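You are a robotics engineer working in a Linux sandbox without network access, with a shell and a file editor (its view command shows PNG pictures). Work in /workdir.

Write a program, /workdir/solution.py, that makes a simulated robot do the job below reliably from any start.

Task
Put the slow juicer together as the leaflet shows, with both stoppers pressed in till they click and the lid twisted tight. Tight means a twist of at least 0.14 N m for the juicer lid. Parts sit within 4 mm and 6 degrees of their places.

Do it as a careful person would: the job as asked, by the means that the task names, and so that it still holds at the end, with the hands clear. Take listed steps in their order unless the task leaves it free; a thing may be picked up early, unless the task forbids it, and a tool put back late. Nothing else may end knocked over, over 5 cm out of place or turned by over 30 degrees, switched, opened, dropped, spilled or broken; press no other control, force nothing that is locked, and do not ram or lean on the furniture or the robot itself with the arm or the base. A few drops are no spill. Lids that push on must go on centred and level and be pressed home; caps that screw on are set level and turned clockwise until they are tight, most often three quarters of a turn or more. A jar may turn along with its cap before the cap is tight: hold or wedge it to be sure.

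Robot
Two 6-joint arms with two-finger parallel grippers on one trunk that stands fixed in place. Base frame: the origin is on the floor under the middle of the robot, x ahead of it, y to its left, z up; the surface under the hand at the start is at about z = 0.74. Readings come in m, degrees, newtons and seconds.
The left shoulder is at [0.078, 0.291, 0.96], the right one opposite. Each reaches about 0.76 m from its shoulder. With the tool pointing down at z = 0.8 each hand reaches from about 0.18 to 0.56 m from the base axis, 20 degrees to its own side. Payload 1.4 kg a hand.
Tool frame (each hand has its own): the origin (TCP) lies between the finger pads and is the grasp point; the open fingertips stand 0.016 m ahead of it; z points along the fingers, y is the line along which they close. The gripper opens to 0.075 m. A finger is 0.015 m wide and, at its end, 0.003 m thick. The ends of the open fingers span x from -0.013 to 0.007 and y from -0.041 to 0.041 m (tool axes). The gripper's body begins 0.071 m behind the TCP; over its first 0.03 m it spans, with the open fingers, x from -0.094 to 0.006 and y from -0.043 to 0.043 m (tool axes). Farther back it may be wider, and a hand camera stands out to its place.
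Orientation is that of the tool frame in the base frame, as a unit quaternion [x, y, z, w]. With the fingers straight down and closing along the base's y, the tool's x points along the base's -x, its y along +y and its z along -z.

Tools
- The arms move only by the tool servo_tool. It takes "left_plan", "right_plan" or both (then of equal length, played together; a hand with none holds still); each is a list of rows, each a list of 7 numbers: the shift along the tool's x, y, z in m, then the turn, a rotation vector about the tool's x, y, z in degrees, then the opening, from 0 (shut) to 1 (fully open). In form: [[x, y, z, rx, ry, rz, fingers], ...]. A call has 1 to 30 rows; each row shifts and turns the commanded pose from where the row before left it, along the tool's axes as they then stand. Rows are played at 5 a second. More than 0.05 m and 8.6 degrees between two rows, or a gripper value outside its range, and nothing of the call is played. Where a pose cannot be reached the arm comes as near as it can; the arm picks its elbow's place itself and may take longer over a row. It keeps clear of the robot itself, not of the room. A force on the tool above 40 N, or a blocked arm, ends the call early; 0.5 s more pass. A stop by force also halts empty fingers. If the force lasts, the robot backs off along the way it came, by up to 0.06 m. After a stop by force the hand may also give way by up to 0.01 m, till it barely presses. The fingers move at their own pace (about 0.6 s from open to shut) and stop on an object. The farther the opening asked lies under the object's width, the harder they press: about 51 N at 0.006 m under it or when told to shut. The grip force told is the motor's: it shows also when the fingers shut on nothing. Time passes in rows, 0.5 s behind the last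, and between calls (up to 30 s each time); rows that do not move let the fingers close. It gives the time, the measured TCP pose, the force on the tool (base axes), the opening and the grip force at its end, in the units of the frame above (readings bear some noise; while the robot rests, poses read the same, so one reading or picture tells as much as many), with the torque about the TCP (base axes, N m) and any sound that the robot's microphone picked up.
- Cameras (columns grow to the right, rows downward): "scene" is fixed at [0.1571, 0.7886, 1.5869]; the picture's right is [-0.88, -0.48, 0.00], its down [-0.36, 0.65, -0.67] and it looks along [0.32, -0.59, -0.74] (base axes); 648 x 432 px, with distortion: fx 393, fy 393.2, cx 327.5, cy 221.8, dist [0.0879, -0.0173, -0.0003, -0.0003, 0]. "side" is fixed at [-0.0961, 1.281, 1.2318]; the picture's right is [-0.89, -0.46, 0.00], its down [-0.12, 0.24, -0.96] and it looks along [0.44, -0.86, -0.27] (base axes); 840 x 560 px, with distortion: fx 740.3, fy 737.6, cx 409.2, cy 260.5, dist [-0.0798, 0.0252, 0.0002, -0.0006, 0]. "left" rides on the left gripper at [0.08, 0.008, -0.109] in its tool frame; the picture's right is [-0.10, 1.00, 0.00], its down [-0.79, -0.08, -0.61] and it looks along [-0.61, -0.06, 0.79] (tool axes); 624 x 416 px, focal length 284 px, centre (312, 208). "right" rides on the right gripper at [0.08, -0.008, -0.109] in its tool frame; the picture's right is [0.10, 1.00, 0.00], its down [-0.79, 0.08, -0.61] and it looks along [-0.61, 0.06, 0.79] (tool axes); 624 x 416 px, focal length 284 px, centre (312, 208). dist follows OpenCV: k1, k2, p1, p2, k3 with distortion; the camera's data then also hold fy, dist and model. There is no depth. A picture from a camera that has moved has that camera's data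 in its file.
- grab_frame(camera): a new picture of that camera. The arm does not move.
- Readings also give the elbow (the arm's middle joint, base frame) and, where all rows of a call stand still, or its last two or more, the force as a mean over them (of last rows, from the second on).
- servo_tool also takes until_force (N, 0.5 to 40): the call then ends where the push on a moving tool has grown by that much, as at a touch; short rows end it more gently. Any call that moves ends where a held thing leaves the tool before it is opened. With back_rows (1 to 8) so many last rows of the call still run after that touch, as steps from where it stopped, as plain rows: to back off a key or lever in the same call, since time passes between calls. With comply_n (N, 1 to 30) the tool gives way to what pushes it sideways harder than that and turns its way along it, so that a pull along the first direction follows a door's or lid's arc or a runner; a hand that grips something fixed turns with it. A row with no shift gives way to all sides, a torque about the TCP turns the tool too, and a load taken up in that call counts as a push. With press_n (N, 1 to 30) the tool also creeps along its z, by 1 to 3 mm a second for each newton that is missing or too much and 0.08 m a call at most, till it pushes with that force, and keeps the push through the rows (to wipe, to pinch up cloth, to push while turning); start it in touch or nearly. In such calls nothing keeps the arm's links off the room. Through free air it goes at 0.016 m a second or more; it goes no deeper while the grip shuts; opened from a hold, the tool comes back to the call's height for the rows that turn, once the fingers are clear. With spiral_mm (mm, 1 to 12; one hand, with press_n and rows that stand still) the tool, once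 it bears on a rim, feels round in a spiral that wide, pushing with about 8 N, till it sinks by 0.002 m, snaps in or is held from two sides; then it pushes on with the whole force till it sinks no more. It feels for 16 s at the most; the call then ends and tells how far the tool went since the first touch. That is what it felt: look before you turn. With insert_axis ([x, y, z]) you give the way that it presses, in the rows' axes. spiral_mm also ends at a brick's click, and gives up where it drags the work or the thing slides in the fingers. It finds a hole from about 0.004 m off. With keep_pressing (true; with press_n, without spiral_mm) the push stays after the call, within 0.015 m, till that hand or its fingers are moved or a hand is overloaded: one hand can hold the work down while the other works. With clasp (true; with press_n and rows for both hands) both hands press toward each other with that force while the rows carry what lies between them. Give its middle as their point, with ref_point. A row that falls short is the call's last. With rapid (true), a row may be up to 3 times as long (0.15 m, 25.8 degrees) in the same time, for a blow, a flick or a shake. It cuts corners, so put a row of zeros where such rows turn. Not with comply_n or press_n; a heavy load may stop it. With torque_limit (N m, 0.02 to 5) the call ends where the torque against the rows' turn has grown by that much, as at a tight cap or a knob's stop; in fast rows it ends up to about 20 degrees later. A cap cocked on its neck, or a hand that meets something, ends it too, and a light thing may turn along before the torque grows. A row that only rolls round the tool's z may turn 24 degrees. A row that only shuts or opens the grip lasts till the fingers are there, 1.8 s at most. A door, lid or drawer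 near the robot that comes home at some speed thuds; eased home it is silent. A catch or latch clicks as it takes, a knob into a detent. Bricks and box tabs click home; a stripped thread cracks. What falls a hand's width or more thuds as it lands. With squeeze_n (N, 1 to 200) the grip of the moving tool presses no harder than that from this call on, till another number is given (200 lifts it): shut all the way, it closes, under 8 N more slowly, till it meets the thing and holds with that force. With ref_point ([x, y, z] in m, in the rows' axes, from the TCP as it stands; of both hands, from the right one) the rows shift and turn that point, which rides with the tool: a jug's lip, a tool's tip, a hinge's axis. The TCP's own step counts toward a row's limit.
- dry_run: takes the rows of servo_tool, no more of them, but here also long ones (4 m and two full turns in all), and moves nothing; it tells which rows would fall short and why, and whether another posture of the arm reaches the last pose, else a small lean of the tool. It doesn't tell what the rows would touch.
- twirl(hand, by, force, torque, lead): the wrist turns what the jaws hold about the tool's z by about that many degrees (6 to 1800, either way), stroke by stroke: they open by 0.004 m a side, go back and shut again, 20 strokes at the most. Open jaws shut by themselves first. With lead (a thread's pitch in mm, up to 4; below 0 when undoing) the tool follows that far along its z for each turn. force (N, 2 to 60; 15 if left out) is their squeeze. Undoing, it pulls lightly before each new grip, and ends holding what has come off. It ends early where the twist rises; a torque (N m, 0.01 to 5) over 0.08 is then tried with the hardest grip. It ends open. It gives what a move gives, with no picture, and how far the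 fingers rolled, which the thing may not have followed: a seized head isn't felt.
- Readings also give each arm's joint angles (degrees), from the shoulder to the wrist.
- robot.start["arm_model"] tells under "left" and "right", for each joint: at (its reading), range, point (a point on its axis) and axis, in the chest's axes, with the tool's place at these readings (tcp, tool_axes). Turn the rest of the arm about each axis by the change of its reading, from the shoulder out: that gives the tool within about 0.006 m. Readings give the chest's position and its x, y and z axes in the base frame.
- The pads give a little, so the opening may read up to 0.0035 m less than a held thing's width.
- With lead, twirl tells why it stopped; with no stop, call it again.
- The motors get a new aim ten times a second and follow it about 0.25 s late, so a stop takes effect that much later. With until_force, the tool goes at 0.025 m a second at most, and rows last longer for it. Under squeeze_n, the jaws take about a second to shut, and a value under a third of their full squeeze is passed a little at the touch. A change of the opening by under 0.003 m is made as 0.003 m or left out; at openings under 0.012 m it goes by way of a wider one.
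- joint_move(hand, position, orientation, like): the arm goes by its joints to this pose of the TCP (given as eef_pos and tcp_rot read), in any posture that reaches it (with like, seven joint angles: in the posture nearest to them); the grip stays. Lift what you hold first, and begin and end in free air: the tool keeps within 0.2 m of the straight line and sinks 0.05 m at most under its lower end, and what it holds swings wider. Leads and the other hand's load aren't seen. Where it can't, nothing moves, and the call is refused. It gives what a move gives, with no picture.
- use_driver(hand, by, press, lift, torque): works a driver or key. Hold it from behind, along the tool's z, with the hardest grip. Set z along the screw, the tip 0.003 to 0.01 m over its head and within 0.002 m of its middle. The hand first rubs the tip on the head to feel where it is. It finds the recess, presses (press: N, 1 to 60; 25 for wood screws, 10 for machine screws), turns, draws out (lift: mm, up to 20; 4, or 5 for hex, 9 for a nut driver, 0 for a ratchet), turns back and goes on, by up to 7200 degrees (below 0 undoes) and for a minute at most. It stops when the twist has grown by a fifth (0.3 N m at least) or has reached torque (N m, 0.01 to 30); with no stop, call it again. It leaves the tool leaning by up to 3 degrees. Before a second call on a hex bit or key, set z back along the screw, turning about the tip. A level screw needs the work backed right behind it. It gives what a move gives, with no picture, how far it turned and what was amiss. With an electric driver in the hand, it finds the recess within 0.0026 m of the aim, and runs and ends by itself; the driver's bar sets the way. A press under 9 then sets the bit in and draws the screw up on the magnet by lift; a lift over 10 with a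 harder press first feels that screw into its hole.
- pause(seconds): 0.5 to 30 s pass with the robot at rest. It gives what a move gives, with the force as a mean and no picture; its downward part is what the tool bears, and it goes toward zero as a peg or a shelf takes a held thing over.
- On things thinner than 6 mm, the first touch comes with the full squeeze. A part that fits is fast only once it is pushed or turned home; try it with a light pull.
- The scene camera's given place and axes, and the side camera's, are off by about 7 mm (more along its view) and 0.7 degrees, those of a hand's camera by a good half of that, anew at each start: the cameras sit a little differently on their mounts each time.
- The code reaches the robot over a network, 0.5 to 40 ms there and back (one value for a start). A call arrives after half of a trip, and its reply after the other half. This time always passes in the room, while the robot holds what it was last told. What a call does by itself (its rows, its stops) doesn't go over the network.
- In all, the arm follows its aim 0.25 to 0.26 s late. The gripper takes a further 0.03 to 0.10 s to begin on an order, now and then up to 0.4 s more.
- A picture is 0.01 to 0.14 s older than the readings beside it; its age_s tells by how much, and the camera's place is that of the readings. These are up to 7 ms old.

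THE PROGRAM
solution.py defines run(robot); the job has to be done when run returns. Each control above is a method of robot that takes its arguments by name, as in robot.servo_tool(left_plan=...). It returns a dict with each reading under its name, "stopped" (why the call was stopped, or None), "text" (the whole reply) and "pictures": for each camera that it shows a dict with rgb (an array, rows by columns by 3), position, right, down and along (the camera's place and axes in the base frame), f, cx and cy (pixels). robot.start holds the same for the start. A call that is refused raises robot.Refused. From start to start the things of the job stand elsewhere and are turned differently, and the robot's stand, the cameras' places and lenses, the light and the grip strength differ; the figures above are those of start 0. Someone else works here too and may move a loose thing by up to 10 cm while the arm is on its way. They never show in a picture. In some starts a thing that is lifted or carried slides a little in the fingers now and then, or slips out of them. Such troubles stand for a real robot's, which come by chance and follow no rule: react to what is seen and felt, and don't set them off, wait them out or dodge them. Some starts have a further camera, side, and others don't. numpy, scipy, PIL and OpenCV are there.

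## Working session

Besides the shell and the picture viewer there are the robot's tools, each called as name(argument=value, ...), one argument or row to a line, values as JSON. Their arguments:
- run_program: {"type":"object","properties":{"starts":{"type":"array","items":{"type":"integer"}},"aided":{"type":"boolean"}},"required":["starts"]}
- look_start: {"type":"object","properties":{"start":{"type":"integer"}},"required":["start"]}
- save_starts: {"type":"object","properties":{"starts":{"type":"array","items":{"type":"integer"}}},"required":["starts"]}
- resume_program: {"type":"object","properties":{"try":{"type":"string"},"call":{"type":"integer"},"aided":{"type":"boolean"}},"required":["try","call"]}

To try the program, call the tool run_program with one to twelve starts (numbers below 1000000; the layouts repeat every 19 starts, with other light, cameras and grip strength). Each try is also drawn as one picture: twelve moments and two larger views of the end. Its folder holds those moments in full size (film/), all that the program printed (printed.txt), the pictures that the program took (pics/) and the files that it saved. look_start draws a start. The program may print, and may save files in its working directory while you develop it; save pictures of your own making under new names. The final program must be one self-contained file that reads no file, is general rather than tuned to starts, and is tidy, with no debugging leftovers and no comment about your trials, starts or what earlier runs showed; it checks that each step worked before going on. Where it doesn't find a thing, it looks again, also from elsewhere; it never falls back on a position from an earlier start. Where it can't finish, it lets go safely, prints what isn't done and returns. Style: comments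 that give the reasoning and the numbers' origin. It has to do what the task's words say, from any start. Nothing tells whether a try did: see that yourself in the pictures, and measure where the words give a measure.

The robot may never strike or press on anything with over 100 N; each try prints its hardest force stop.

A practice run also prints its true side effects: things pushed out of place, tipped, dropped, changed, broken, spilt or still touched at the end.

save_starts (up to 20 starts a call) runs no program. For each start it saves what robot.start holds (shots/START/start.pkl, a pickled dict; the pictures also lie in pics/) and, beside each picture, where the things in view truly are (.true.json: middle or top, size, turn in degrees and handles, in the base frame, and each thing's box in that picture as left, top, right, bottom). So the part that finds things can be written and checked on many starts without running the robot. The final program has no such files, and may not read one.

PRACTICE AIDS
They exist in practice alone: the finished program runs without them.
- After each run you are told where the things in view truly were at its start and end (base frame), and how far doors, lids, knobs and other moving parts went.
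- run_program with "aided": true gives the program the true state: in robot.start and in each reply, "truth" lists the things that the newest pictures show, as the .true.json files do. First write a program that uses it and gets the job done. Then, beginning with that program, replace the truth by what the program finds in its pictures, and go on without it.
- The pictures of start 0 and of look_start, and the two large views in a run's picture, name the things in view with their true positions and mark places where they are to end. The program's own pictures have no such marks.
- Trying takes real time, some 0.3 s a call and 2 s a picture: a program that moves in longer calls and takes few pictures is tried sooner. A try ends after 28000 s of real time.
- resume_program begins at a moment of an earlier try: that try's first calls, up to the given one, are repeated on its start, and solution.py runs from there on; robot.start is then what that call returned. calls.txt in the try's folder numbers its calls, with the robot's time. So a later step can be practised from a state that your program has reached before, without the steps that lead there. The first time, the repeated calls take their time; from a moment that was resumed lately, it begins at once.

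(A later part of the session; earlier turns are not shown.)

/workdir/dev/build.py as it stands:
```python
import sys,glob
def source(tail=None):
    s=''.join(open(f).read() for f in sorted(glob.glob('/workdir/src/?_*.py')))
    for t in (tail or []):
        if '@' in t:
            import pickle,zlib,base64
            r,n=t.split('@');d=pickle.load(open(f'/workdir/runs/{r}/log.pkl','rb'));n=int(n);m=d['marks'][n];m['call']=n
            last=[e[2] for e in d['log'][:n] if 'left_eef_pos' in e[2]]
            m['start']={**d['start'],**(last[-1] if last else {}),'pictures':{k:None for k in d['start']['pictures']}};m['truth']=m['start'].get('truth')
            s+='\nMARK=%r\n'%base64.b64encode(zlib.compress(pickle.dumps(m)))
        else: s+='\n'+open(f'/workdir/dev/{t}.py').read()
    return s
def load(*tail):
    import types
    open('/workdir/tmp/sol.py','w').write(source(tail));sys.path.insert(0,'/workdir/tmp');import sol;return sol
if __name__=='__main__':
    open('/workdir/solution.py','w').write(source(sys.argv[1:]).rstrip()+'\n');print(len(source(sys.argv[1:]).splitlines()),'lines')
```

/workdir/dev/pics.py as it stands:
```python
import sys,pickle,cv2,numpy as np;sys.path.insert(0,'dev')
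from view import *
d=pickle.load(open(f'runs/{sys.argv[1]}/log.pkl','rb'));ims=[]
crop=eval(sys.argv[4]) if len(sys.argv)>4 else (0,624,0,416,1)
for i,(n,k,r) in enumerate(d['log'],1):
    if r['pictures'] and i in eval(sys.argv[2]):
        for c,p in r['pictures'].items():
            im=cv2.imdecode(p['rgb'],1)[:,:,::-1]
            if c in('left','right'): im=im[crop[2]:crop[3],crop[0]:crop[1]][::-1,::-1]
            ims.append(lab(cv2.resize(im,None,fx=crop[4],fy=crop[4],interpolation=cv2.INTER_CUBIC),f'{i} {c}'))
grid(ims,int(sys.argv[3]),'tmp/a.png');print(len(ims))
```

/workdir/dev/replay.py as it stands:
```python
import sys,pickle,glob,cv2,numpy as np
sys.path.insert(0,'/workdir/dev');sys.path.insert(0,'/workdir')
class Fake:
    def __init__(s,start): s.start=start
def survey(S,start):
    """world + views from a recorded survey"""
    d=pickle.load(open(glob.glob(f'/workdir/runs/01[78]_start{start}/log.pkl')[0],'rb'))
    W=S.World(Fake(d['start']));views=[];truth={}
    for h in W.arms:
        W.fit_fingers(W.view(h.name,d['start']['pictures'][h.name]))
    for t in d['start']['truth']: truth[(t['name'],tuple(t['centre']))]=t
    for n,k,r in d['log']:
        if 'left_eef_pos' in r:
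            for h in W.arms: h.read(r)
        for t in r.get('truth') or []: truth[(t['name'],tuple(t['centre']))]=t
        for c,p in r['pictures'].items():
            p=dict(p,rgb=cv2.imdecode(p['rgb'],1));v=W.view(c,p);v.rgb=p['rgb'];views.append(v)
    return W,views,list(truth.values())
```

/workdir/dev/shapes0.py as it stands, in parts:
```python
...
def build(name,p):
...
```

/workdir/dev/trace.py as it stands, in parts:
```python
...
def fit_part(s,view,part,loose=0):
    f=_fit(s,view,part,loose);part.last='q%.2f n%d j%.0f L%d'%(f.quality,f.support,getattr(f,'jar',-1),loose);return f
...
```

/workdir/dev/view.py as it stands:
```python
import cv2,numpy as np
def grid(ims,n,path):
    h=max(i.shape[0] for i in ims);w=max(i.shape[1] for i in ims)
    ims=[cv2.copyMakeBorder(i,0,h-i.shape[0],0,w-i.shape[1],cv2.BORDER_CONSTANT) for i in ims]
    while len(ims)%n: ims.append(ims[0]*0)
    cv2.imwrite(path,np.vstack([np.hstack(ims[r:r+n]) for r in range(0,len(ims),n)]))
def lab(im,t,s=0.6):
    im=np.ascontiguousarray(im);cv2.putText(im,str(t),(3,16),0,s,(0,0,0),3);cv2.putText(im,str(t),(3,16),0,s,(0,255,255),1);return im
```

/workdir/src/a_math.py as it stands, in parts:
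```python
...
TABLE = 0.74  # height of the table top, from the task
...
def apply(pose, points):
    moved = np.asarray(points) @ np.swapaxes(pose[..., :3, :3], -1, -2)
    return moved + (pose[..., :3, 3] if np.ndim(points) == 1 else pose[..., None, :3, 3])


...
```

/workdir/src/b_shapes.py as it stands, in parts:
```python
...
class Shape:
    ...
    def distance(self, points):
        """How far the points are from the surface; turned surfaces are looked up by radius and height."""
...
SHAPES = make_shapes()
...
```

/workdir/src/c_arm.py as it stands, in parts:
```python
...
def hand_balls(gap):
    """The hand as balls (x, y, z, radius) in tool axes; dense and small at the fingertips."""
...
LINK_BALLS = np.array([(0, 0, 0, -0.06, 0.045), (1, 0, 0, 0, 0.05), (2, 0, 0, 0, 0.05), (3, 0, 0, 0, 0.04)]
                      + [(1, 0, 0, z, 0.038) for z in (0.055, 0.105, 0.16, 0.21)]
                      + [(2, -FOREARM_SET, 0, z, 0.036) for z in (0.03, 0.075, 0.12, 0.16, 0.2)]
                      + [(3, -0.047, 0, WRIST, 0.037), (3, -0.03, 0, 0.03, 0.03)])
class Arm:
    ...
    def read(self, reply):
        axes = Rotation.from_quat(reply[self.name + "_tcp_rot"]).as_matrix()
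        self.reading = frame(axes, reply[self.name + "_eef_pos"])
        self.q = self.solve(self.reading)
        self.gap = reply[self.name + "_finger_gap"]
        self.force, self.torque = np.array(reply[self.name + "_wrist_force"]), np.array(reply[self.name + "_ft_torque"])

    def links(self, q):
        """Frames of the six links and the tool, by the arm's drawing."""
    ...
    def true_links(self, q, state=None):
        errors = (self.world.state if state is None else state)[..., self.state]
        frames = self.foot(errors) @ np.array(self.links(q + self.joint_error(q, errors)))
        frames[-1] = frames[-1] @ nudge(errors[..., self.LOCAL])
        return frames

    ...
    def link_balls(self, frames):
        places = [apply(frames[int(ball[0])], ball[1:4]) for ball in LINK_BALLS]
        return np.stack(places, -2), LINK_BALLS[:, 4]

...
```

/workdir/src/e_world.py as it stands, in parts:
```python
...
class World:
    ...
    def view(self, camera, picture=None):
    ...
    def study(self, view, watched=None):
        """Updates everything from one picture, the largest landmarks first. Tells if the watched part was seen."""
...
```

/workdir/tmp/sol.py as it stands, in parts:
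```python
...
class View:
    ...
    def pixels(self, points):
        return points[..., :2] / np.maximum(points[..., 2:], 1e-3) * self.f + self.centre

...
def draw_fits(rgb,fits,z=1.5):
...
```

run_program(
  starts=[38,40,42,46],
  aided=true,
)

```text
start 38: the program ran to its end; ended at 321 s after 241 calls; force stops 0; side effects: jc seal is still touched; picture: runs/019_start38/film.png
truly, at the start (base frame, m): juicer base middle [0.589, 0.145, 0.818], turned -80.0 degrees; juice cup middle [0.389, -0.37, 0.783], turned 37.0 degrees; pulp cup middle [0.348, 0.374, 0.783], turned 19.0 degrees; cup sieve middle [0.416, 0.01, 0.752], turned -77.0 degrees; juicer bowl middle [0.642, 0.453, 0.769], turned -129.0 degrees; shaft seal middle [0.369, -0.072, 0.744], turned -175.0 degrees; wiper cage middle [0.454, 0.376, 0.773], turned -88.0 degrees; juicing screen middle [0.441, 0.55, 0.779], turned 132.0 degrees; auger middle [0.385, 0.232, 0.784], turned -171.0 degrees; hopper middle [0.531, -0.33, 0.762], turned -109.0 degrees; pusher middle [0.494, -0.144, 0.788], turned 0.0 degrees; spout stopper middle [0.431, 0.075, 0.75], turned -13.0 degrees; spout stopper middle [0.328, 0.063, 0.75], turned -126.0 degrees; juicer lid middle [0.62, -0.164, 0.792], turned -167.0 degrees
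truly, at the end (base frame, m): juicer base middle [0.589, 0.145, 0.818], turned -80.0 degrees; juice cup middle [0.606, 0.048, 0.795], turned 97.0 degrees; pulp cup middle [0.573, 0.241, 0.795], turned -51.0 degrees; cup sieve middle [0.608, 0.048, 0.836], turned -78.0 degrees; juicer bowl middle [0.589, 0.146, 0.894], turned -81.0 degrees; shaft seal middle [0.219, 0.498, 0.999], turned -94.0 degrees; wiper cage middle [0.454, 0.376, 0.773], turned -88.0 degrees; juicing screen middle [0.441, 0.55, 0.779], turned 132.0 degrees; auger middle [0.385, 0.232, 0.784], turned -171.0 degrees; hopper middle [0.531, -0.33, 0.762], turned -109.0 degrees; pusher middle [0.494, -0.144, 0.788], turned 0.0 degrees; spout stopper middle [0.431, 0.075, 0.75], turned -13.0 degrees; spout stopper middle [0.328, 0.063, 0.75], turned -126.0 degrees; juicer lid middle [0.62, -0.164, 0.792], turned -167.0 degrees
pulcup juicup x x x x sie bow [216 the seal isn't where it was] [241 the seal is nowhere to be seen standing]
calls 241 real 389 cpu 55

start 40: the program ran to its end; ended at 314 s after 226 calls; force stops 0; side effects: jc auger is still touched; picture: runs/019_start40/film.png
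truly, at the start (base frame, m): juicer base middle [0.427, -0.013, 0.818], turned 178.0 degrees; juice cup middle [0.338, -0.319, 0.783], turned -7.0 degrees; pulp cup middle [0.233, 0.068, 0.783], turned -161.0 degrees; cup sieve middle [0.394, -0.155, 0.752], turned 126.0 degrees; juicer bowl middle [0.57, 0.186, 0.769], turned 164.0 degrees; shaft seal middle [0.232, -0.115, 0.744], turned 64.0 degrees; wiper cage middle [0.371, 0.178, 0.773], turned -109.0 degrees; juicing screen middle [0.257, 0.319, 0.779], turned 79.0 degrees; auger middle [0.222, -0.224, 0.784], turned -154.0 degrees; hopper middle [0.415, -0.494, 0.762], turned 29.0 degrees; pusher middle [0.529, -0.512, 0.788], turned 108.0 degrees; spout stopper middle [0.289, -0.456, 0.75], turned 8.0 degrees; spout stopper middle [0.24, -0.374, 0.75], turned 159.0 degrees; juicer lid middle [0.456, -0.285, 0.792], turned -169.0 degrees
truly, at the end (base frame, m): juicer base middle [0.427, -0.013, 0.818], turned 178.0 degrees; juice cup middle [0.33, -0.008, 0.795], turned 21.0 degrees; pulp cup middle [0.525, -0.017, 0.795], turned 117.0 degrees; cup sieve middle [0.328, -0.007, 0.836], turned 144.0 degrees; juicer bowl middle [0.428, -0.012, 0.894], turned 177.0 degrees; wiper cage middle [0.427, -0.011, 0.902], turned 177.0 degrees; juicing screen middle [0.427, -0.011, 0.908], turned -22.0 degrees; auger middle [0.427, -0.012, 0.926], turned -119.0 degrees; hopper middle [0.415, -0.494, 0.762], turned 29.0 degrees; pusher middle [0.529, -0.512, 0.788], turned 108.0 degrees; spout stopper middle [0.289, -0.456, 0.75], turned 8.0 degrees; spout stopper middle [0.24, -0.374, 0.75], turned 159.0 degrees; juicer lid middle [0.456, -0.285, 0.792], turned -169.0 degrees; juicer leaflet middle [0.71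, -0.307, 0.873], turned -91.0 degrees
pulcup juicup sie bow sea cag scr x [226 the auger doesn't drop onto the shaft]
calls 226 real 393 cpu 56

start 42: the program ran to its end; ended at 494 s after 374 calls; force stops 0; side effects: none; picture: runs/019_start42/film.png
truly, at the start (base frame, m): juicer base middle [0.497, 0.002, 0.818], turned -98.0 degrees; juice cup middle [0.268, -0.164, 0.783], turned -89.0 degrees; pulp cup middle [0.318, 0.107, 0.783], turned 165.0 degrees; cup sieve middle [0.341, -0.293, 0.752], turned -97.0 degrees; juicer bowl middle [0.554, 0.313, 0.769], turned -12.0 degrees; shaft seal middle [0.315, -0.086, 0.744], turned 168.0 degrees; wiper cage middle [0.353, 0.253, 0.773], turned -81.0 degrees; juicing screen middle [0.342, 0.417, 0.779], turned 113.0 degrees; auger middle [0.495, -0.375, 0.784], turned -95.0 degrees; hopper middle [0.27, -0.387, 0.762], turned -87.0 degrees; pusher middle [0.289, -0.016, 0.788], turned 177.0 degrees; spout stopper middle [0.371, -0.071, 0.75], turned 48.0 degrees; spout stopper middle [0.367, -0.119, 0.75], turned -19.0 degrees; juicer lid middle [0.512, -0.252, 0.792], turned 100.0 degrees
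truly, at the end (base frame, m): juicer base middle [0.497, 0.002, 0.818], turned -98.0 degrees; juice cup middle [0.484, -0.094, 0.795], turned -87.0 degrees; cup sieve middle [0.482, -0.095, 0.836], turned -55.0 degrees; juicer bowl middle [0.497, 0.001, 0.894], turned -97.0 degrees; wiper cage middle [0.497, 0.001, 0.902], turned -98.0 degrees; juicing screen middle [0.497, 0.001, 0.908], turned 55.0 degrees; auger middle [0.495, 0.003, 0.923], turned -99.0 degrees; hopper middle [0.27, -0.387, 0.762], turned -87.0 degrees; pusher middle [0.289, -0.016, 0.788], turned 177.0 degrees; spout stopper middle [0.371, -0.071, 0.75], turned 48.0 degrees; spout stopper middle [0.367, -0.119, 0.75], turned -19.0 degrees; juicer lid middle [0.512, -0.252, 0.792], turned 100.0 degrees
pulcup juicup sie bow [136 the seal isn't where it was] <sought 145 seal at[313.> sea x cag scr aug? aug [290 the pulp stopper isn't where it was] <sought 299 pulp stopper> [305 the pulp stopper isn't where it was] <sought 314 pulp stopper> [320 the pulp stopper isn't where it was] <sought 329 pulp stopper> [335 the pulp stopper isn't where it was] <sought 344 pulp stopper> [350 the pulp stopper isn't where it was] <sought 359 pulp stopper> [365 the pulp stopper isn't where it was] <sought 374 pulp stopper> [374 the pulp stopper isn't in its place]
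calls 374 real 559 cpu 87

start 46: the program ran to its end; ended at 266 s after 221 calls; force stops 0; side effects: none; picture: runs/019_start46/film.png
truly, at the start (base frame, m): juicer base middle [0.456, 0.019, 0.818], turned -65.0 degrees; juice cup middle [0.344, -0.51, 0.783], turned 75.0 degrees; pulp cup middle [0.259, 0.089, 0.783], turned -17.0 degrees; cup sieve middle [0.255, -0.06, 0.752], turned -23.0 degrees; juicer bowl middle [0.59, 0.328, 0.769], turned -89.0 degrees; shaft seal middle [0.216, 0.021, 0.744], turned 12.0 degrees; wiper cage middle [0.252, 0.265, 0.773], turned 131.0 degrees; juicing screen middle [0.421, 0.32, 0.779], turned 70.0 degrees; auger middle [0.394, -0.393, 0.784], turned -71.0 degrees; hopper middle [0.521, -0.418, 0.762], turned -48.0 degrees; pusher middle [0.249, -0.227, 0.788], turned -7.0 degrees; spout stopper middle [0.184, -0.056, 0.75], turned -20.0 degrees; spout stopper middle [0.225, -0.409, 0.75], turned -111.0 degrees; juicer lid middle [0.414, -0.248, 0.792], turned 77.0 degrees
truly, at the end (base frame, m): juicer base middle [0.456, 0.019, 0.818], turned -65.0 degrees; juice cup middle [0.498, -0.07, 0.795], turned 176.0 degrees; pulp cup middle [0.415, 0.107, 0.795], turned 9.0 degrees; cup sieve middle [0.497, -0.07, 0.836], turned -28.0 degrees; juicer bowl middle [0.456, 0.019, 0.894], turned -65.0 degrees; shaft seal middle [0.216, 0.021, 0.744], turned 12.0 degrees; wiper cage middle [0.252, 0.265, 0.773], turned 131.0 degrees; juicing screen middle [0.421, 0.32, 0.779], turned 70.0 degrees; auger middle [0.394, -0.393, 0.784], turned -71.0 degrees; hopper middle [0.521, -0.418, 0.762], turned -48.0 degrees; pusher middle [0.249, -0.227, 0.788], turned -7.0 degrees; spout stopper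 middle [0.184, -0.056, 0.75], turned -20.0 degrees; spout stopper middle [0.225, -0.409, 0.75], turned -111.0 degrees; juicer lid middle [0.414, -0.248, 0.792], turned 77.0 degrees
pulcup juicup sie bow [146 the seal isn't where it was] [160 the seal isn't where it was] [174 the seal isn't where it was] [188 the seal isn't where it was] [202 the seal isn't where it was] [216 the seal isn't where it was] [221 the seal isn't in its place]
calls 221 real 307 cpu 52
```

```bash
cd /workdir; sed -n 1,200p runs/019_start42/trace.txt | cut -c1-150 | head -110
```

```text
== 38 pulp cup left tilt35 cost1.4 
    look 40 q0.58 n129 j0 L1  at[317. 107.  -0.] err[-3  2 -1] foot0 tilt0 gap74.5
    look 42 q0.55 n150 j0 L1  at[317. 108.  -0.] err[-3  2 -1] foot0 tilt0 gap74.5
    look 44 q0.52 n173 j0 L1  at[317. 108.  -0.] err[-3  2 -1] foot0 tilt0 gap74.5
    look 49 q0.56 n130 j0 L1  at[316. 107.  40.] err[-3  1  0] foot39 tilt0 gap54.8
    look 51 q0.36 n102 j2 L1  off[ 1.4  0.1 20.7] lean0 err[0 1 0] foot32 tilt0 gap54.8
    look 53 q0.35 n96 j2 L1  off[-1.8 -0.3  8. ] lean0 err[ 1  2 -1] foot20 tilt0 gap54.8
    look 59 q0.37 n88 j0 L1  off[-0.4 -0.8 -0.1] lean0 err[ 1  1 -1] foot12 tilt0 gap54.8
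  descend 59 True aside [0. 0.] F [-0. -0.  2.]
    look 63 q0.46 n108 j1 L1  off[-1.3 -0.2 -0.2] lean1 err[ 0  2 -1] foot12 tilt0 gap67.0
  moved 63 pulp cup True
== 63 juice cup right tilt25 cost1.3 
    look 66 q0.71 n69 j2 L1  at[ 267. -166.    0.] err[-1 -1 -1] foot0 tilt0 gap74.8
    look 68 q0.69 n78 j3 L1  at[ 267. -166.    0.] err[-1 -1 -1] foot0 tilt0 gap74.8
    look 70 q0.66 n87 j3 L1  at[ 267. -166.    0.] err[-1 -1 -1] foot0 tilt0 gap74.8
    look 74 q0.66 n68 j0 L1  at[ 266. -166.   40.] err[-1 -2  0] foot39 tilt0 gap55.9
    look 76 q0.65 n68 j0 L1  off[-1.1  1.3 17.2] lean0 err[-1 -2 -1] foot29 tilt1 gap55.9
    look 78 q0.66 n68 j0 L1  off[-0.4  0.6  7.9] lean0 err[-1 -2 -1] foot20 tilt1 gap55.9
    look 83 q0.68 n63 j1 L1  off[-0.1  0.3 -0.3] lean0 err[-1 -1 -1] foot12 tilt0 gap55.9
  descend 83 True aside [0. 0.] F [0. 1. 4.]
    look 87 q0.76 n66 j0 L1  off[-0.4 -0.2 -0.2] lean0 err[-1 -2 -1] foot12 tilt0 gap67.0
  moved 87 juice cup True
== 87 sieve right tilt25 cost1.1 
    look 89 q0.75 n183 j1 L1  at[ 339. -296.   -0.] err[-1 -1  0] foot0 tilt0 gap75.1
    look 91 q0.70 n209 j0 L1  at[ 339. -296.   -0.] err[-2 -1  0] foot0 tilt0 gap75.1
    look 93 q0.62 n229 j0 L1  at[ 338. -296.   -0.] err[-2 -1  0] foot0 tilt0 gap75.1
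    look 97 q0.59 n196 j0 L1  at[ 338. -295.   39.] err[-2 -1 -1] foot38 tilt0 gap56.7
    look 99 q0.57 n196 j0 L1  off[-0.4  0.5 29.4] lean0 err[-1 -1 -1] foot113 tilt1 gap56.7
    look 101 q0.57 n196 j0 L1  off[-0.4  0.1 18. ] lean0 err[-1 -1 -1] foot102 tilt1 gap56.7
    look 103 q0.55 n195 j0 L1  off[-0.3 -0.4 -0.1] lean0 err[ 0 -1 -2] foot84 tilt0 gap56.7
  descend 103 True aside [0. 0.] F [ 0.  0. -0.]
    look 107 q0.65 n185 j0 L1  off[-0.7 -0.4 -0.5] lean0 err[-1 -1 -1] foot83 tilt0 gap67.8
  moved 107 sieve True
== 107 bowl left tilt30 cost2.4 
    look 110 q0.58 n256 j2 L1  at[554. 313.  -0.] err[ 1  1 -1] foot0 tilt0 gap20.8
    look 112 q0.57 n298 j1 L1  at[554. 313.  -0.] err[ 1  1 -1] foot0 tilt0 gap20.8
    look 114 q0.55 n333 j0 L1  at[554. 313.  -0.] err[ 1  1 -1] foot0 tilt0 gap20.8
    look 121 q0.58 n338 j9 L1  at[546. 311.  37.] err[2 0 0] foot35 tilt1 gap3.0
    look 123 q0.54 n310 j1 L1  off[-2.6  1.9 44.7] lean1 err[-1  2  0] foot167 tilt1 gap3.0
    look 125 q0.53 n304 j0 L1  off[-1.1  1.7 35.4] lean1 err[0 2 1] foot157 tilt1 gap3.0
   [127] stopped in row 3 (left hand): the force on the tool changed by as much as was asked; the c 
   [128] stopped in row 2 (left hand): the force on the tool changed by as much as was asked; the c 
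    look 130 q0.51 n267 j3 L1  off[-0.1  0.7  0.9] lean1 err[ 0  2 -1] foot125 tilt1 gap3.0
  descend 130 True aside [0. 0.] F [ 3. -1.  3.]
    look 134 q0.54 n211 j0 L1  off[-0.4  0.5  0.7] lean0 err[0 2 0] foot125 tilt0 gap13.2
  moved 134 bowl True
== 134 seal left tilt25 cost3.8 
  !! 136 confirm Lost the seal isn't where it was
  sought 145 seal  at[313. -87.   0.] err[-1  1 -1] foot0 tilt0
  relocated 145 seal  at[313. -87.   0.] err[-1  1 -1] foot0 tilt0
== 145 seal left tilt25 cost3.3 
    look 147 q0.70 n49 j2 L1  at[313. -87.   0.] err[-1  1 -1] foot0 tilt0 gap46.2
    look 149 q0.75 n32 j0 L1  at[313. -87.   0.] err[-1  1 -1] foot0 tilt0 gap46.2
    look 151 q0.67 n20 j1 L1  at[313. -87.   0.] err[-1  1 -1] foot0 tilt0 gap46.2
    look 158 q0.51 n43 j3 L1  at[314. -87.  38.] err[-1  1  0] foot37 tilt0 gap24.6
    look 160 q0.44 n48 j25 L1  off[-0.6 -1.1 70.2] lean0 err[1 0 0] foot198 tilt0 gap24.6
    look 162 q0.50 n48 j15 L1  off[-0.7 -1.1 30.8] lean0 err[ 1  0 -1] foot159 tilt1 gap24.6
   [165] stopped in row 2 (left hand): the force on the tool changed by as much as was asked; the c 
    look 167 q0.56 n41 j5 L1  off[-0.4  0.5 23.1] lean0 err[ 1 -1 -2] foot152 tilt1 gap25.1
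  descend 167 True aside [0. 0.] F [ 2. -1.  0.]
  finished 179  off[0. 0. 0.] lean0 err[ 1  0 -3] foot128 tilt10 F [ 4. -2.  1.] T [-0.1  0.1  0.2]
    look 181 q0.44 n50 j11 L1  off[-0.5  0.3  0. ] lean3 err[ 1  0 -3] foot128 tilt10 gap17.8
  moved 181 seal True
== 181 cage left tilt30 cost2.4 
    look 183 q0.66 n464 j0 L1  at[352. 253.   0.] err[ 1  1 -1] foot0 tilt0 gap21.6
    look 185 q0.63 n509 j1 L1  at[352. 253.   0.] err[ 1  1 -1] foot0 tilt0 gap21.6
    look 187 q0.59 n505 j0 L1  at[352. 253.   0.] err[ 1  1 -1] foot0 tilt0 gap21.6
    look 190 q0.64 n488 j1 L1  at[352. 253.  40.] err[ 1  2 -1] foot40 tilt0 gap3.0
    look 192 q0.59 n355 j0 L1  off[ 1.8 -0.6 73.8] lean0 err[ 0  0 -1] foot203 tilt0 gap3.0
    look 194 q0.60 n363 j0 L1  off[-0.7  1.  58.7] lean1 err[0 0 0] foot187 tilt1 gap3.0
   [197] stopped in row 2 (left hand): the force on the tool changed by as much as was asked; the c 
    look 198 q0.60 n363 j0 L1  off[-0.1 -0.3 59.2] lean0 err[ 1 -1 -2] foot188 tilt0 gap3.0
  descend 198 False aside [0. 0.] F [-3.  2. -2.]
    look 201 q0.60 n363 j0 L1  off[ 0.2  0.4 57.8] lean0 err[ 1  0 -1] foot186 tilt0 gap3.0
    look 205 q0.51 n426 j1 L1  off[-0.1  0.   0.1] lean0 err[ 0  0 -1] foot129 tilt0 gap3.0
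  descend 205 True aside [0. 0.] F [ 2. -1.  5.]
    look 209 q0.55 n409 j0 L1  off[-0.2  0.  -0. ] lean0 err[ 0  0 -1] foot129 tilt0 gap14.0
  moved 209 cage True
== 209 screen left tilt35 cost3.6 
    look 211 q0.79 n201 j1 L1  at[342. 417.  -0.] err[ 1  2 -1] foot0 tilt0 gap22.1
    look 213 q0.78 n242 j2 L1  at[342. 417.  -0.] err[ 1  2 -1] foot0 tilt0 gap22.1
    look 215 q0.75 n262 j1 L1  at[342. 417.  -0.] err[ 1  2 -1] foot0 tilt0 gap22.1
    look 219 q0.76 n243 j0 L1  at[339. 415.  38.] err[ 1  2 -1] foot38 tilt0 gap2.7
    look 221 q0.66 n236 j0 L1  off[-3.3  1.9 80.2] lean0 err[ 0  0 -1] foot209 tilt0 gap2.7
    look 223 q0.66 n176 j1 L1  off[-1.2  0.5 30.2] lean0 err[ 0  0 -2] foot159 tilt0 gap2.7
    look 229 q0.46 n166 j5 L1  off[ 0.4 -0.5 -0.7] lean0 err[ 1  0 -2] foot129 tilt0 gap2.7
  descend 229 True aside [0. 0.] F [ 2. -1.  3.]
    look 233 q0.54 n157 j0 L1  off[-0.1 -0.4 -0.3] lean0 err[ 0  0 -1] foot129 tilt0 gap13.8
  moved 233 screen True
== 233 auger right tilt20 cost6.5 via [ 260. -120.]
    look 236 q0.80 n50 j2 L1  at[ 492. -378.   -0.] err[-1 -2 -1] foot0 tilt0 gap34.8
    look 238 q0.81 n59 j1 L1  at[ 492. -378.   -0.] err[-1 -2 -1] foot0 tilt0 gap34.8
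    look 240 q0.81 n65 j1 L1  at[ 492. -378.   -0.] err[-1 -2 -1] foot0 tilt0 gap34.8
    look 245 q0.83 n34 j0 L1  at[ 490. -378.   39.] err[-2 -2  0] foot38 tilt1 gap17.0
    look 247 q0.69 n34 j0 L1  at[ 259. -122.   36.] err[-1 -1  0] foot35 tilt0 gap17.0
    look 249 q0.63 n34 j0 L1  at[ 260. -122.    9.] err[-2 -1  0] foot7 tilt0 gap17.0
   [252] stopped in row 5 (right hand): the force on the tool changed by as much as was asked; the  
   [253] stopped in row 3 (right hand): the force on the tool changed by as much as was asked; the  
    look 254 q0.69 n34 j0 L1  at[ 260. -121.    1.] err[-2 -1  0] foot0 tilt0 gap17.0
  descend 254 True aside [0. 0.] F [1. 1. 1.]
    look 258 q0.75 n53 j1 L1  at[ 260. -121.    0.] err[-1 -1 -1] foot0 tilt0 gap28.1
  moved 258 auger False
== 258 auger right tilt50 cost3.9 
    look 260 q0.77 n37 j1 L1  at[ 261. -121.    0.] err[-1 -1 -1] foot0 tilt0 gap36.2
    look 262 q0.70 n47 j1 L1  at[ 260. -121.    0.] err[-1 -1 -1] foot0 tilt0 gap36.2
    look 264 q0.47 n67 j2 L1  at[ 260. -121.    0.] err[-1 -1 -1] foot0 tilt0 gap36.2
    look 269 q0.75 n45 j0 L1  at[ 257. -124.   38.] err[-1 -1  0] foot37 tilt1 gap17.3
    look 271 q0.49 n45 j0 L1  off[-2.9 -4.3 83.7] lean1 err[ 0  0 -1] foot220 tilt1 gap17.3
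    look 273 q0.64 n10 j0 L1  off[-3.4 -2.8 21.7] lean1 err[ 0  0 -1] foot159 tilt1 gap17.3
    look 276 q0.67 n10 j0 L1  off[-0.9 -0.7 13.1] lean1 err[ 0 -1 -1] foot150 tilt1 gap17.3
```

```bash
cd /workdir; grep -A32 "sieve" runs/019_start38/trace.txt | cut -c1-140 | head -34; echo; tail -14 runs/019_start38/trace.txt | cut -c1-140; echo; tail -16 runs/019_start40/trace.txt | cut -c1-140; echo; grep -A8 "seal" runs/019_start46/trace.txt | head -9 | cut -c1-140
```

```text
== 87 sieve right tilt40 cost1.3 
    look 89 q0.54 n191 j3 L1  at[415.  12.  -0.] err[-1  1 -1] foot0 tilt0 gap75.1
    look 91 q0.49 n204 j2 L1  at[415.  12.  -0.] err[-1  1 -1] foot0 tilt0 gap75.1
    look 93 q0.42 n201 j1 L1  at[416.  12.  -0.] err[-1  1 -1] foot0 tilt0 gap75.1
    look 100 q0.45 n179 j1 L1  at[415.  10.  37.] err[-2  0  0] foot37 tilt0 gap57.1
    look 102 q0.48 n179 j2 L1  off[ 0.1 -3.  28.4] lean0 err[ 0 -1 -2] foot112 tilt1 gap57.1
    look 104 q0.48 n179 j0 L1  off[-0.2 -1.4 15.7] lean0 err[-1 -1 -1] foot99 tilt0 gap57.1
   [109] stopped in row 3 (right hand): the force on the tool changed by as much as was asked; the  
   [110] stopped in row 2 (right hand): the force on the tool changed by as much as was asked; the  
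    look 111 q0.47 n179 j0 L1  off[-0.4 -0.9 15.3] lean0 err[-1 -2  0] foot99 tilt0 gap57.1
  descend 111 False aside [0. 0.] F [6. 4. 0.]
    look 114 q0.48 n179 j0 L1  off[-0.6 -1.  18.2] lean0 err[ 0 -1 -1] foot102 tilt0 gap57.1
   [119] stopped in row 3 (right hand): the force on the tool changed by as much as was asked; the  
    look 120 q0.47 n179 j0 L1  off[-0.2 -0.5 17.8] lean0 err[-1 -2 -1] foot102 tilt0 gap57.1
  descend 120 False aside [0. 0.] F [-2. -1. -1.]
   [127] stopped in row 5 (right hand): the force on the tool changed by as much as was asked; the  
   [128] stopped in row 1 (right hand): the force on the tool changed by as much as was asked; the  
    look 129 q0.47 n179 j0 L1  off[ 1.4  0.6 13.1] lean1 err[ 0 -2 -1] foot97 tilt1 gap57.1
  descend 129 False aside [1.8 0. ] F [-6. -3. -1.]
   [136] stopped in row 5 (right hand): the force on the tool changed by as much as was asked; the  
   [137] stopped in row 3 (right hand): the force on the tool changed by as much as was asked; the  
   [138] stopped in row 4 (right hand): the force on the tool changed by as much as was asked; the  
   [139] stopped in row 3 (right hand): the force on the tool changed by as much as was asked; the  
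   [140] stopped in row 3 (right hand): the force on the tool changed by as much as was asked; the  
    look 141 q0.44 n179 j0 L1  off[-0.8  0.   3.9] lean1 err[-1 -1 -2] foot88 tilt1 gap57.1
  descend 141 False aside [-1.5  1.1] F [2. 1. 1.]
   [145] stopped in row 5 (right hand): the force on the tool changed by as much as was asked; the  
    look 146 q0.45 n179 j0 L1  off[-1.  -2.4 -0.6] lean0 err[-1 -2 -1] foot83 tilt0 gap57.1
  descend 146 True aside [ 0.6 -1.7] F [3. 2. 0.]
    look 150 q0.51 n188 j0 L1  off[-1.  -2.6 -0.5] lean0 err[-1 -2 -1] foot83 tilt0 gap68.0
  moved 150 sieve True
== 150 bowl left tilt35 cost3.2 
    look 153 q0.59 n287 j4 L1  at[644. 456.  -0.] err[ 1  2 -1] foot0 tilt0 gap19.8
    look 155 q0.56 n291 j3 L1  at[644. 455.  -0.] err[ 1  2 -1] foot0 tilt0 gap19.8

== 180 seal left tilt30 cost3.2 
    look 182 q0.76 n61 j2 L1  at[368. -71.   0.] err[-1  0 -1] foot0 tilt0 gap46.3
    look 184 q0.74 n67 j1 L1  at[368. -71.   0.] err[-1  0 -1] foot0 tilt0 gap46.3
    look 186 q0.69 n66 j4 L1  at[368. -71.   0.] err[-1  0 -1] foot0 tilt0 gap46.3
    look 192 q0.57 n36 j2 L1  at[368. -71.  39.] err[-1  0 -1] foot39 tilt0 gap25.7
    look 194 q0.55 n37 j1 L1  off[ 1.1 -0.5 74.8] lean1 err[ 1  0 -2] foot205 tilt0 gap25.7
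    look 196 q0.62 n37 j1 L1  off[ 0.5 -0.5 31.4] lean0 err[ 2  0 -1] foot161 tilt1 gap25.7
   [200] stopped in row 6 (left hand): the force on the tool changed by as much as was asked; the c 
    look 201 q0.46 n41 j0 L1  off[-0.4  0.1 24. ] lean0 err[ 2  0 -2] foot154 tilt1 gap27.4
  descend 201 True aside [0. 0.] F [ 4. -0.  3.]
  finished 214  off[0. 0. 0.] lean0 err[ 0  0 -6] foot134 tilt0 F [ 7. -2.  0.] T [-0.3  0.7 -0.4]
  !! 216 confirm Lost the seal isn't where it was
  !! 241 seek Trouble the seal is nowhere to be seen standing
END the seal is nowhere to be seen standing

  moved 204 screen True
== 204 auger left tilt45 cost3.0 
    look 206 q0.77 n36 j1 L1  at[ 208. -225.   -0.] err[ 1 -2 -1] foot0 tilt0 gap35.7
    look 208 q0.70 n53 j1 L1  at[ 208. -225.   -0.] err[ 1 -2 -1] foot0 tilt0 gap35.7
    look 210 q0.60 n73 j0 L1  at[ 208. -225.   -0.] err[ 1 -2 -1] foot0 tilt0 gap35.7
    look 214 q0.72 n45 j1 L1  at[ 207. -219.   36.] err[ 1 -2  0] foot34 tilt1 gap17.0
    look 216 q0.46 n44 j0 L1  off[-4.1  3.7 83.1] lean1 err[ 1  0 -1] foot220 tilt1 gap17.0
    look 218 q0.51 n12 j0 L1  off[-2.   1.  23.4] lean1 err[ 0  0 -1] foot161 tilt1 gap17.0
   [220] stopped in row 6 (left hand): the force on the tool changed by as much as was asked; the c 
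    look 221 q0.37 n15 j4 L1  off[ 0.3  0.  14.6] lean0 err[ 1  0 -2] foot152 tilt0 gap17.0
  descend 221 True aside [0. 0.] F [-1.  0. -0.]
   [224] stopped in row 5 (left hand): the force on the tool changed by as much as was asked; the c 
    look 226 q0.37 n13 j0 L1  off[ 0.9 -1.6  3.5] lean1 err[ 1 -2 -2] foot141 tilt1 gap17.0
  descend 226 False aside [0 0] F [-1.  1.  6.]
  !! 226 key_auger Trouble the auger doesn't drop onto the shaft
END the auger doesn't drop onto the shaft

== 137 seal left tilt25 cost4.0 
    look 139 q0.58 n64 j2 L1  at[213.  22.  -0.] err[-1  0 -1] foot0 tilt0 gap46.0
   [140]  {'left hand out of reach, approached as far as the arm can': "row 2 (row 2: the arm would meet the robot's body; short by 0.008 m 
    look 141 q0.57 n64 j1 L1  at[213.  22.  -0.] err[-1  0 -1] foot0 tilt0 gap46.0
   [142]  {'left hand out of reach, approached as far as the arm can': "row 1 (row 1: the arm would meet the robot's body; short by 0.005 m 
    look 143 q0.56 n64 j1 L1  at[213.  22.  -0.] err[-1  0 -1] foot0 tilt0 gap46.0
  !! 146 confirm Lost the seal isn't where it was
  relocated 151 seal  at[213.  22.  -0.] err[-1  1 -1] foot0 tilt0
== 151 seal left tilt25 cost3.9 
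```

```bash
cd /workdir; cat > dev/calls.py <<'EOF'
import sys,pickle,numpy as np
np.set_printoptions(precision=1,suppress=True,linewidth=200)
d=pickle.load(open(f'runs/{sys.argv[1]}/log.pkl','rb'));a,b=int(sys.argv[2]),int(sys.argv[3]);names=sys.argv[4:]
for i,(n,k,r) in enumerate(d['log'],1):
    if a<=i<=b:
        s='%d %s'%(i,n[:5])
        for h in('left','right'):
            if h+'_plan' in k: s+=' %s%d pos%s gap%.1f/%.0fN F%s Tz%.2f'%(h[0],len(k[h+'_plan']),(np.array(r[h+'_eef_pos'])-[0,0,.74])*1000,r[h+'_finger_gap']*1000,r[h+'_finger_force'],np.round(r[h+'_wrist_force']).astype(int),r[h+'_ft_torque'][2])
        for t in r.get('truth') or []:
            if any(x in t['name'] for x in names): s+=' | %s %s %.0f/%s y%.0f'%(t['name'][-5:],(np.array(t['centre'][:2])*1000).astype(int),(t['foot_top_z'][0]-.74)*1000,t['tilt'],t['yaw'])
        print(s,r.get('heard') or '',(r.get('stopped') or '')[15:60])
EOF
python3 dev/calls.py 019_start38 199 216 seal base; python3 dev/calls.py 019_start42 166 181 seal base;python3 dev/calls.py 019_start42 275 289 auger; python3 - <<'EOF'
import pickle
d=pickle.load(open('runs/019_start46/log.pkl','rb'))
r=d['log'][139][2];print([ (k,v) for k,v in r.items() if 'reach' in k]);print(r['left_eef_pos'],r['left_joint angles'])
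EOF
python3 dev/pics.py 019_start42 "[136,290,167,181]" 2
```

```text
199 servo l1 pos[582.6 145.6 186.5] gap25.7/3N F[ 5 -1  0] Tz0.00 |  base [589 145] 0/0 y-80 |  seal [588 145] 164/0 y-146  
200 servo l6 pos[582.3 146.7 175.8] gap27.4/8N F[4 0 3] Tz-0.03 |  base [589 145] 0/0 y-80 |  seal [587 145] 154/1 y-146  6 (left hand): the force on the tool changed 
201 grab_ |  base [589 145] 0/0 y-80 |  seal [587 145] 154/1 y-146  
202 servo l1 pos[582.  145.7 175.8] gap27.0/28N F[4 0 4] Tz-0.03 |  base [589 145] 0/0 y-80 |  seal [587 145] 154/0 y-146  
203 servo l15 pos[583.1 146.  155.5] gap27.0/28N F[-2  1 15] Tz0.04 |  base [589 145] 0/0 y-80 |  seal [589 145] 138/0 y-146  
204 servo l3 pos[584.1 146.  157.5] gap27.0/27N F[-8  2  3] Tz0.05 |  base [589 145] 0/0 y-80 |  seal [589 145] 137/0 y-146  
205 servo l1 pos[583.8 145.6 159.1] gap38.0/0N F[0 0 0] Tz-0.01 |  base [589 145] 0/0 y-80 |  seal [589 145] 137/0 y-146  
206 servo l3 pos[587.3 144.4 166.9] gap38.0/0N F[-2  0 -1] Tz0.03 |  base [589 145] 0/0 y-80 |  seal [589 145] 137/0 y-146  
207 servo l1 pos[586.3 145.1 164.9] gap27.0/30N F[-3  0  0] Tz0.01 |  base [589 145] 0/0 y-80 |  seal [589 145] 137/0 y-146  
208 grab_ |  base [589 145] 0/0 y-80 |  seal [589 145] 137/0 y-146  
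209 servo l1 pos[586.3 145.1 165.1] gap27.0/30N F[-1  0  0] Tz0.01 |  base [589 145] 0/0 y-80 |  seal [589 145] 137/0 y-146  
210 servo l1 pos[586.2 144.6 164.9] gap27.0/30N F[-4  0 -2] Tz0.01 |  base [589 145] 0/0 y-80 |  seal [589 145] 137/0 y-146  
211 servo l1 pos[586.5 144.6 165.9] gap27.0/31N F[ 4 -2  0] Tz0.02 |  base [589 145] 0/0 y-80 |  seal [589 145] 138/0 y-146  
212 servo l1 pos[586.4 145.  166.3] gap27.0/30N F[ 8 -2  0] Tz-0.02 |  base [589 145] 0/0 y-80 |  seal [589 145] 138/0 y-146  
213 servo l15 pos[585.1 145.5 157.2] gap27.0/30N F[-1  1 13] Tz0.02 |  base [589 145] 0/0 y-80 |  seal [589 145] 134/0 y-146  
214 servo l4 pos[586.1 144.2 162. ] gap27.0/31N F[ 7 -2  0] Tz-0.04 |  base [589 145] 0/0 y-80 |  seal [589 145] 134/0 y-146  
215 servo l5 pos[573.8 148.2 208.4] gap27.0/30N F[-5  0 -2] Tz-0.03 |  base [589 145] 0/0 y-80 |  seal [577 147] 182/0 y-146  
216 grab_ |  base [589 145] 0/0 y-80 |  seal [577 147] 182/0 y-146  
166 servo l4 pos[494.    9.3 173.7] gap25.1/5N F[ 2 -1  0] Tz0.01 |  base [497   2] 0/0 y-98 |  seal [496   3] 152/1 y179  
167 grab_ |  base [497   2] 0/0 y-98 |  seal [496   3] 152/1 y179  
168 servo l1 pos[495.2   9.  175. ] gap25.7/31N F[0 0 1] Tz-0.03 |  base [497   2] 0/0 y-98 |  seal [497   2] 154/1 y179  
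169 servo l13 pos[494.    8.8 151.6] gap25.7/30N F[-2  2  7] Tz0.02 |  base [497   2] 0/0 y-98 |  seal [496   2] 132/1 y179  
170 servo l3 pos[494.6   8.4 153.4] gap25.7/30N F[-1  2  1] Tz-0.02 |  base [497   2] 0/0 y-98 |  seal [496   2] 132/1 y179  
171 servo l1 pos[494.4   8.7 154. ] gap37.8/0N F[-2  1 -1] Tz-0.02 |  base [497   2] 0/0 y-98 |  seal [496   2] 132/1 y179  
172 servo l3 pos[498.7   5.2 166.7] gap37.8/0N F[-3  2 -1] Tz-0.04 |  base [497   2] 0/0 y-98 |  seal [496   2] 132/1 y179  
173 servo l1 pos[498.7   5.8 165. ] gap17.8/0N F[ 0 -1  0] Tz-0.01 |  base [497   2] 0/0 y-98 |  seal [496   2] 132/1 y179  
174 grab_ |  base [497   2] 0/0 y-98 |  seal [496   2] 132/1 y179  
175 servo l1 pos[497.8   5.2 163.3] gap17.8/0N F[ 2 -2  2] Tz-0.05 |  base [497   2] 0/0 y-98 |  seal [496   2] 132/1 y179  
176 servo l1 pos[497.9   6.6 163.4] gap17.8/0N F[ 3 -2  0] Tz0.01 |  base [497   2] 0/0 y-98 |  seal [496   2] 132/1 y179  
177 servo l1 pos[497.8   5.5 162.8] gap17.8/0N F[-5  3 -1] Tz0.03 |  base [497   2] 0/0 y-98 |  seal [496   2] 132/1 y179  
178 servo l11 pos[494.1   9.1 152.8] gap17.8/0N F[-4  3 10] Tz-0.04 |  base [497   2] 0/0 y-98 |  seal [496   2] 128/10 y180  
179 servo l4 pos[499.5   5.  165.7] gap17.8/0N F[ 4 -2  1] Tz0.02 |  base [497   2] 0/0 y-98 |  seal [496   2] 128/10 y180  
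180 servo l5 pos[492.5  12.  215.1] gap17.8/0N F[ 5 -4  1] Tz0.04 |  base [497   2] 0/0 y-98 |  seal [496   2] 128/10 y180  
181 grab_ |  base [497   2] 0/0 y-98 |  seal [496   2] 128/10 y180  
275 servo r6 pos[493.6  -3.4 233.2] gap17.3/36N F[-1  1  0] Tz-0.01 | auger [497   2] 150/1 y-93  
276 grab_ | auger [497   2] 150/1 y-93  
277 servo r4 pos[492.4  -3.  228.6] gap17.3/37N F[3 1 0] Tz0.06 | auger [497   2] 147/1 y-99  
278 servo r5 pos[493.4  -3.6 221.7] gap17.3/37N F[0 1 2] Tz0.02 | auger [497   2] 140/0 y-99  5 (right hand): the force on the tool changed
279 servo r3 pos[493.5  -3.4 221.1] gap17.3/37N F[-4 -2  3] Tz0.00 | auger [497   2] 140/0 y-99  
280 grab_ | auger [497   2] 140/0 y-99  
281 servo r3 pos[493.7  -4.2 221.6] gap17.3/36N F[-2  0 -2] Tz-0.02 | auger [497   2] 139/0 y-99  
282 servo r1 pos[493.7  -4.1 221.5] gap27.3/0N F[1 1 1] Tz-0.01 | auger [495   3] 137/3 y-99  
283 servo r5 pos[475.5 -13.9 266.7] gap27.3/0N F[3 2 0] Tz-0.01 | auger [495   3] 137/3 y-99  
284 grab_ | auger [495   3] 137/3 y-99  
285 servo r14 pos[ 347.4 -131.8   62.3] gap41.3/0N F[0 0 1] Tz0.00 | auger [495   3] 137/3 y-99  
286 grab_ | auger [495   3] 137/3 y-99  
287 servo r4 pos[ 355.7 -125.8   36.1] gap41.3/0N F[-2 -1  2] Tz0.01 | auger [495   3] 137/3 y-99  
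288 grab_ | auger [495   3] 137/3 y-99  
289 servo r4 pos[ 364.4 -121.1   14.9] gap41.3/0N F[-1  1  3] Tz0.01 | auger [495   3] 137/3 y-99  
[('left hand out of reach, approached as far as the arm can', "row 2 (row 2: the arm would meet the robot's body; short by 0.008 m and 0.0 degrees)")]
[0.2126, 0.0205, 0.8087] [58.3, 11.1, 0.0, 136.9, 7.7, 75.8, -33.4]
4
```

View /workdir/tmp/a.png

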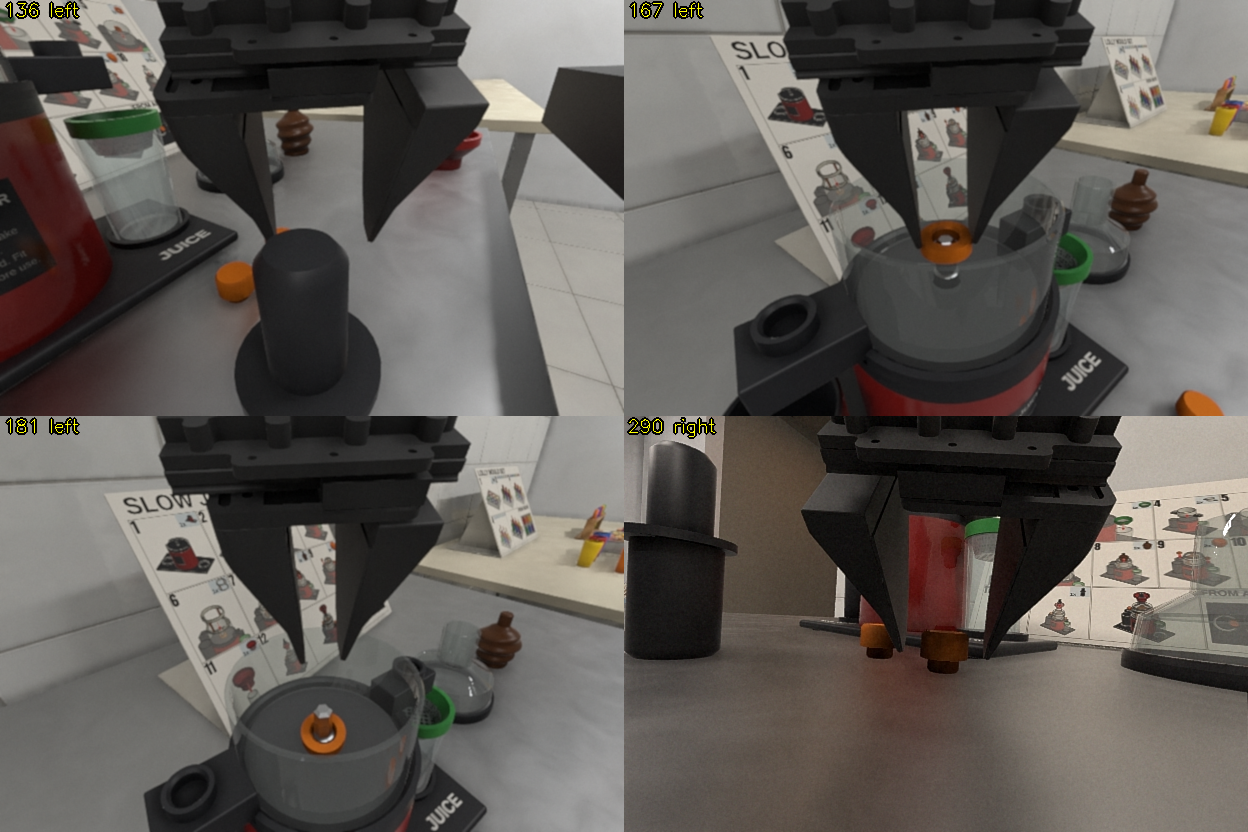

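```bash
cd /workdir; cat >> dev/replay.py <<'EOF'
class Replay:
    """plays a recorded try back from a mark, whatever the program asks"""
    def __init__(s,d,n): s.d=d;s.n=n;s.start=d['start']
    def __getattr__(s,name):
        def call(**k):
            nm,kk,r=s.d['log'][s.n];s.n+=1
            assert nm==name,(s.n,nm,name)
            return dict(r,pictures={c:dict(p,rgb=cv2.imdecode(p['rgb'],1)) for c,p in r['pictures'].items()})
        return call
def at_call(S,run,call):
    """the world at the last mark before this call, with the arms read at the call; and that call's view"""
    d=pickle.load(open(f'/workdir/runs/{run}/log.pkl','rb'));n=max(k for k in d['marks'] if k<call);m=d['marks'][n]
    W=S.World(Fake(d['start']));W.table=m['table'];W.state=m['state'];W.covariance=m['cov'];by={**W.parts,**{a.name:a for a in W.arms},None:None}
    for k,x in m['parts'].items(): vars(W.parts[k]).update(x,parent=by[x['parent']])
    for a in W.arms: x=m['arms'][a.name];vars(a).update(x,load=by[x['load']])
    last=[e[2] for e in d['log'][:call] if 'left_eef_pos' in e[2]][-1]
    for a in W.arms: a.read(last)
    v=None
    for c,p in d['log'][call-1][2]['pictures'].items():
        p=dict(p,rgb=cv2.imdecode(p['rgb'],1));v=W.view(c,p);v.rgb=p['rgb']
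    return W,v,d
EOF
cat > dev/t11.py <<'EOF'
from replay import *
import build,time;S=build.load('aid');from sol import *
from view import *
W,v,d=at_call(S,'019_start42',290);p=W.parts['pulp stopper'];W.study(v);f=W.fit_part(v,p,1);print(f.quality,f.support,f.in_sight,getattr(f,'jar',0),f.good,p.misses)
u=v.pixels(apply(f.pose,[0,0,.01]));cv2.imwrite('tmp/a.png',cv2.getRectSubPix(draw_fits(v.rgb,[f],5),(600,400),tuple(u*5))[::-1,::-1])
W,v,d=at_call(S,'019_start46',140);h=W.arms[0];st=SHAPES['stand']
for tag,fr in(('nominal',np.array(h.links(h.q))),('true',h.true_links(h.q))):
    b=hand_balls(.046);pl,r=h.link_balls(fr);P=np.vstack([apply(fr[-1],b[:,:3]),pl]);R=np.r_[b[:,3],r];dd=st.distance(P-[0,0,TABLE])-R;dd[len(b):][LINK_BALLS[:,0]<2]=1;i=dd.argmin();print(tag,dd[i]*1000,P[i]*1000,b[i]*1000 if i<len(b) else LINK_BALLS[i-len(b)])
EOF
timeout 100 python3 -W ignore dev/t11.py; grep -A6 "== 284" runs/019_start42/trace.txt | cut -c1-140
```

```text
0.20560269632297998 43.499999999999986 True 0 False 2
nominal 7.243209531275417 [175.9  55.1 884.2] [ -8. -36. -83.  18.]
true 7.584683856488288 [178.2  62.5 880.8] [ -8. -36. -83.  18.]
== 284 pulp stopper right tilt50 cost1.8 
    look 286 q0.61 n61 j1 L1  at[ 364. -121.   -0.] err[-1  0 -1] foot0 tilt0 gap41.3
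    look 288 q0.48 n59 j0 L1  at[ 364. -121.   -0.] err[-1  0 -1] foot0 tilt0 gap41.3
  !! 290 confirm Lost the pulp stopper isn't where it was
  sought 299 pulp stopper  at[ 364. -122.   -0.] err[-2 -1 -1] foot0 tilt0
  relocated 299 pulp stopper  at[ 364. -122.   -0.] err[-2 -1 -1] foot0 tilt0
== 299 pulp stopper right tilt50 cost1.8 
```

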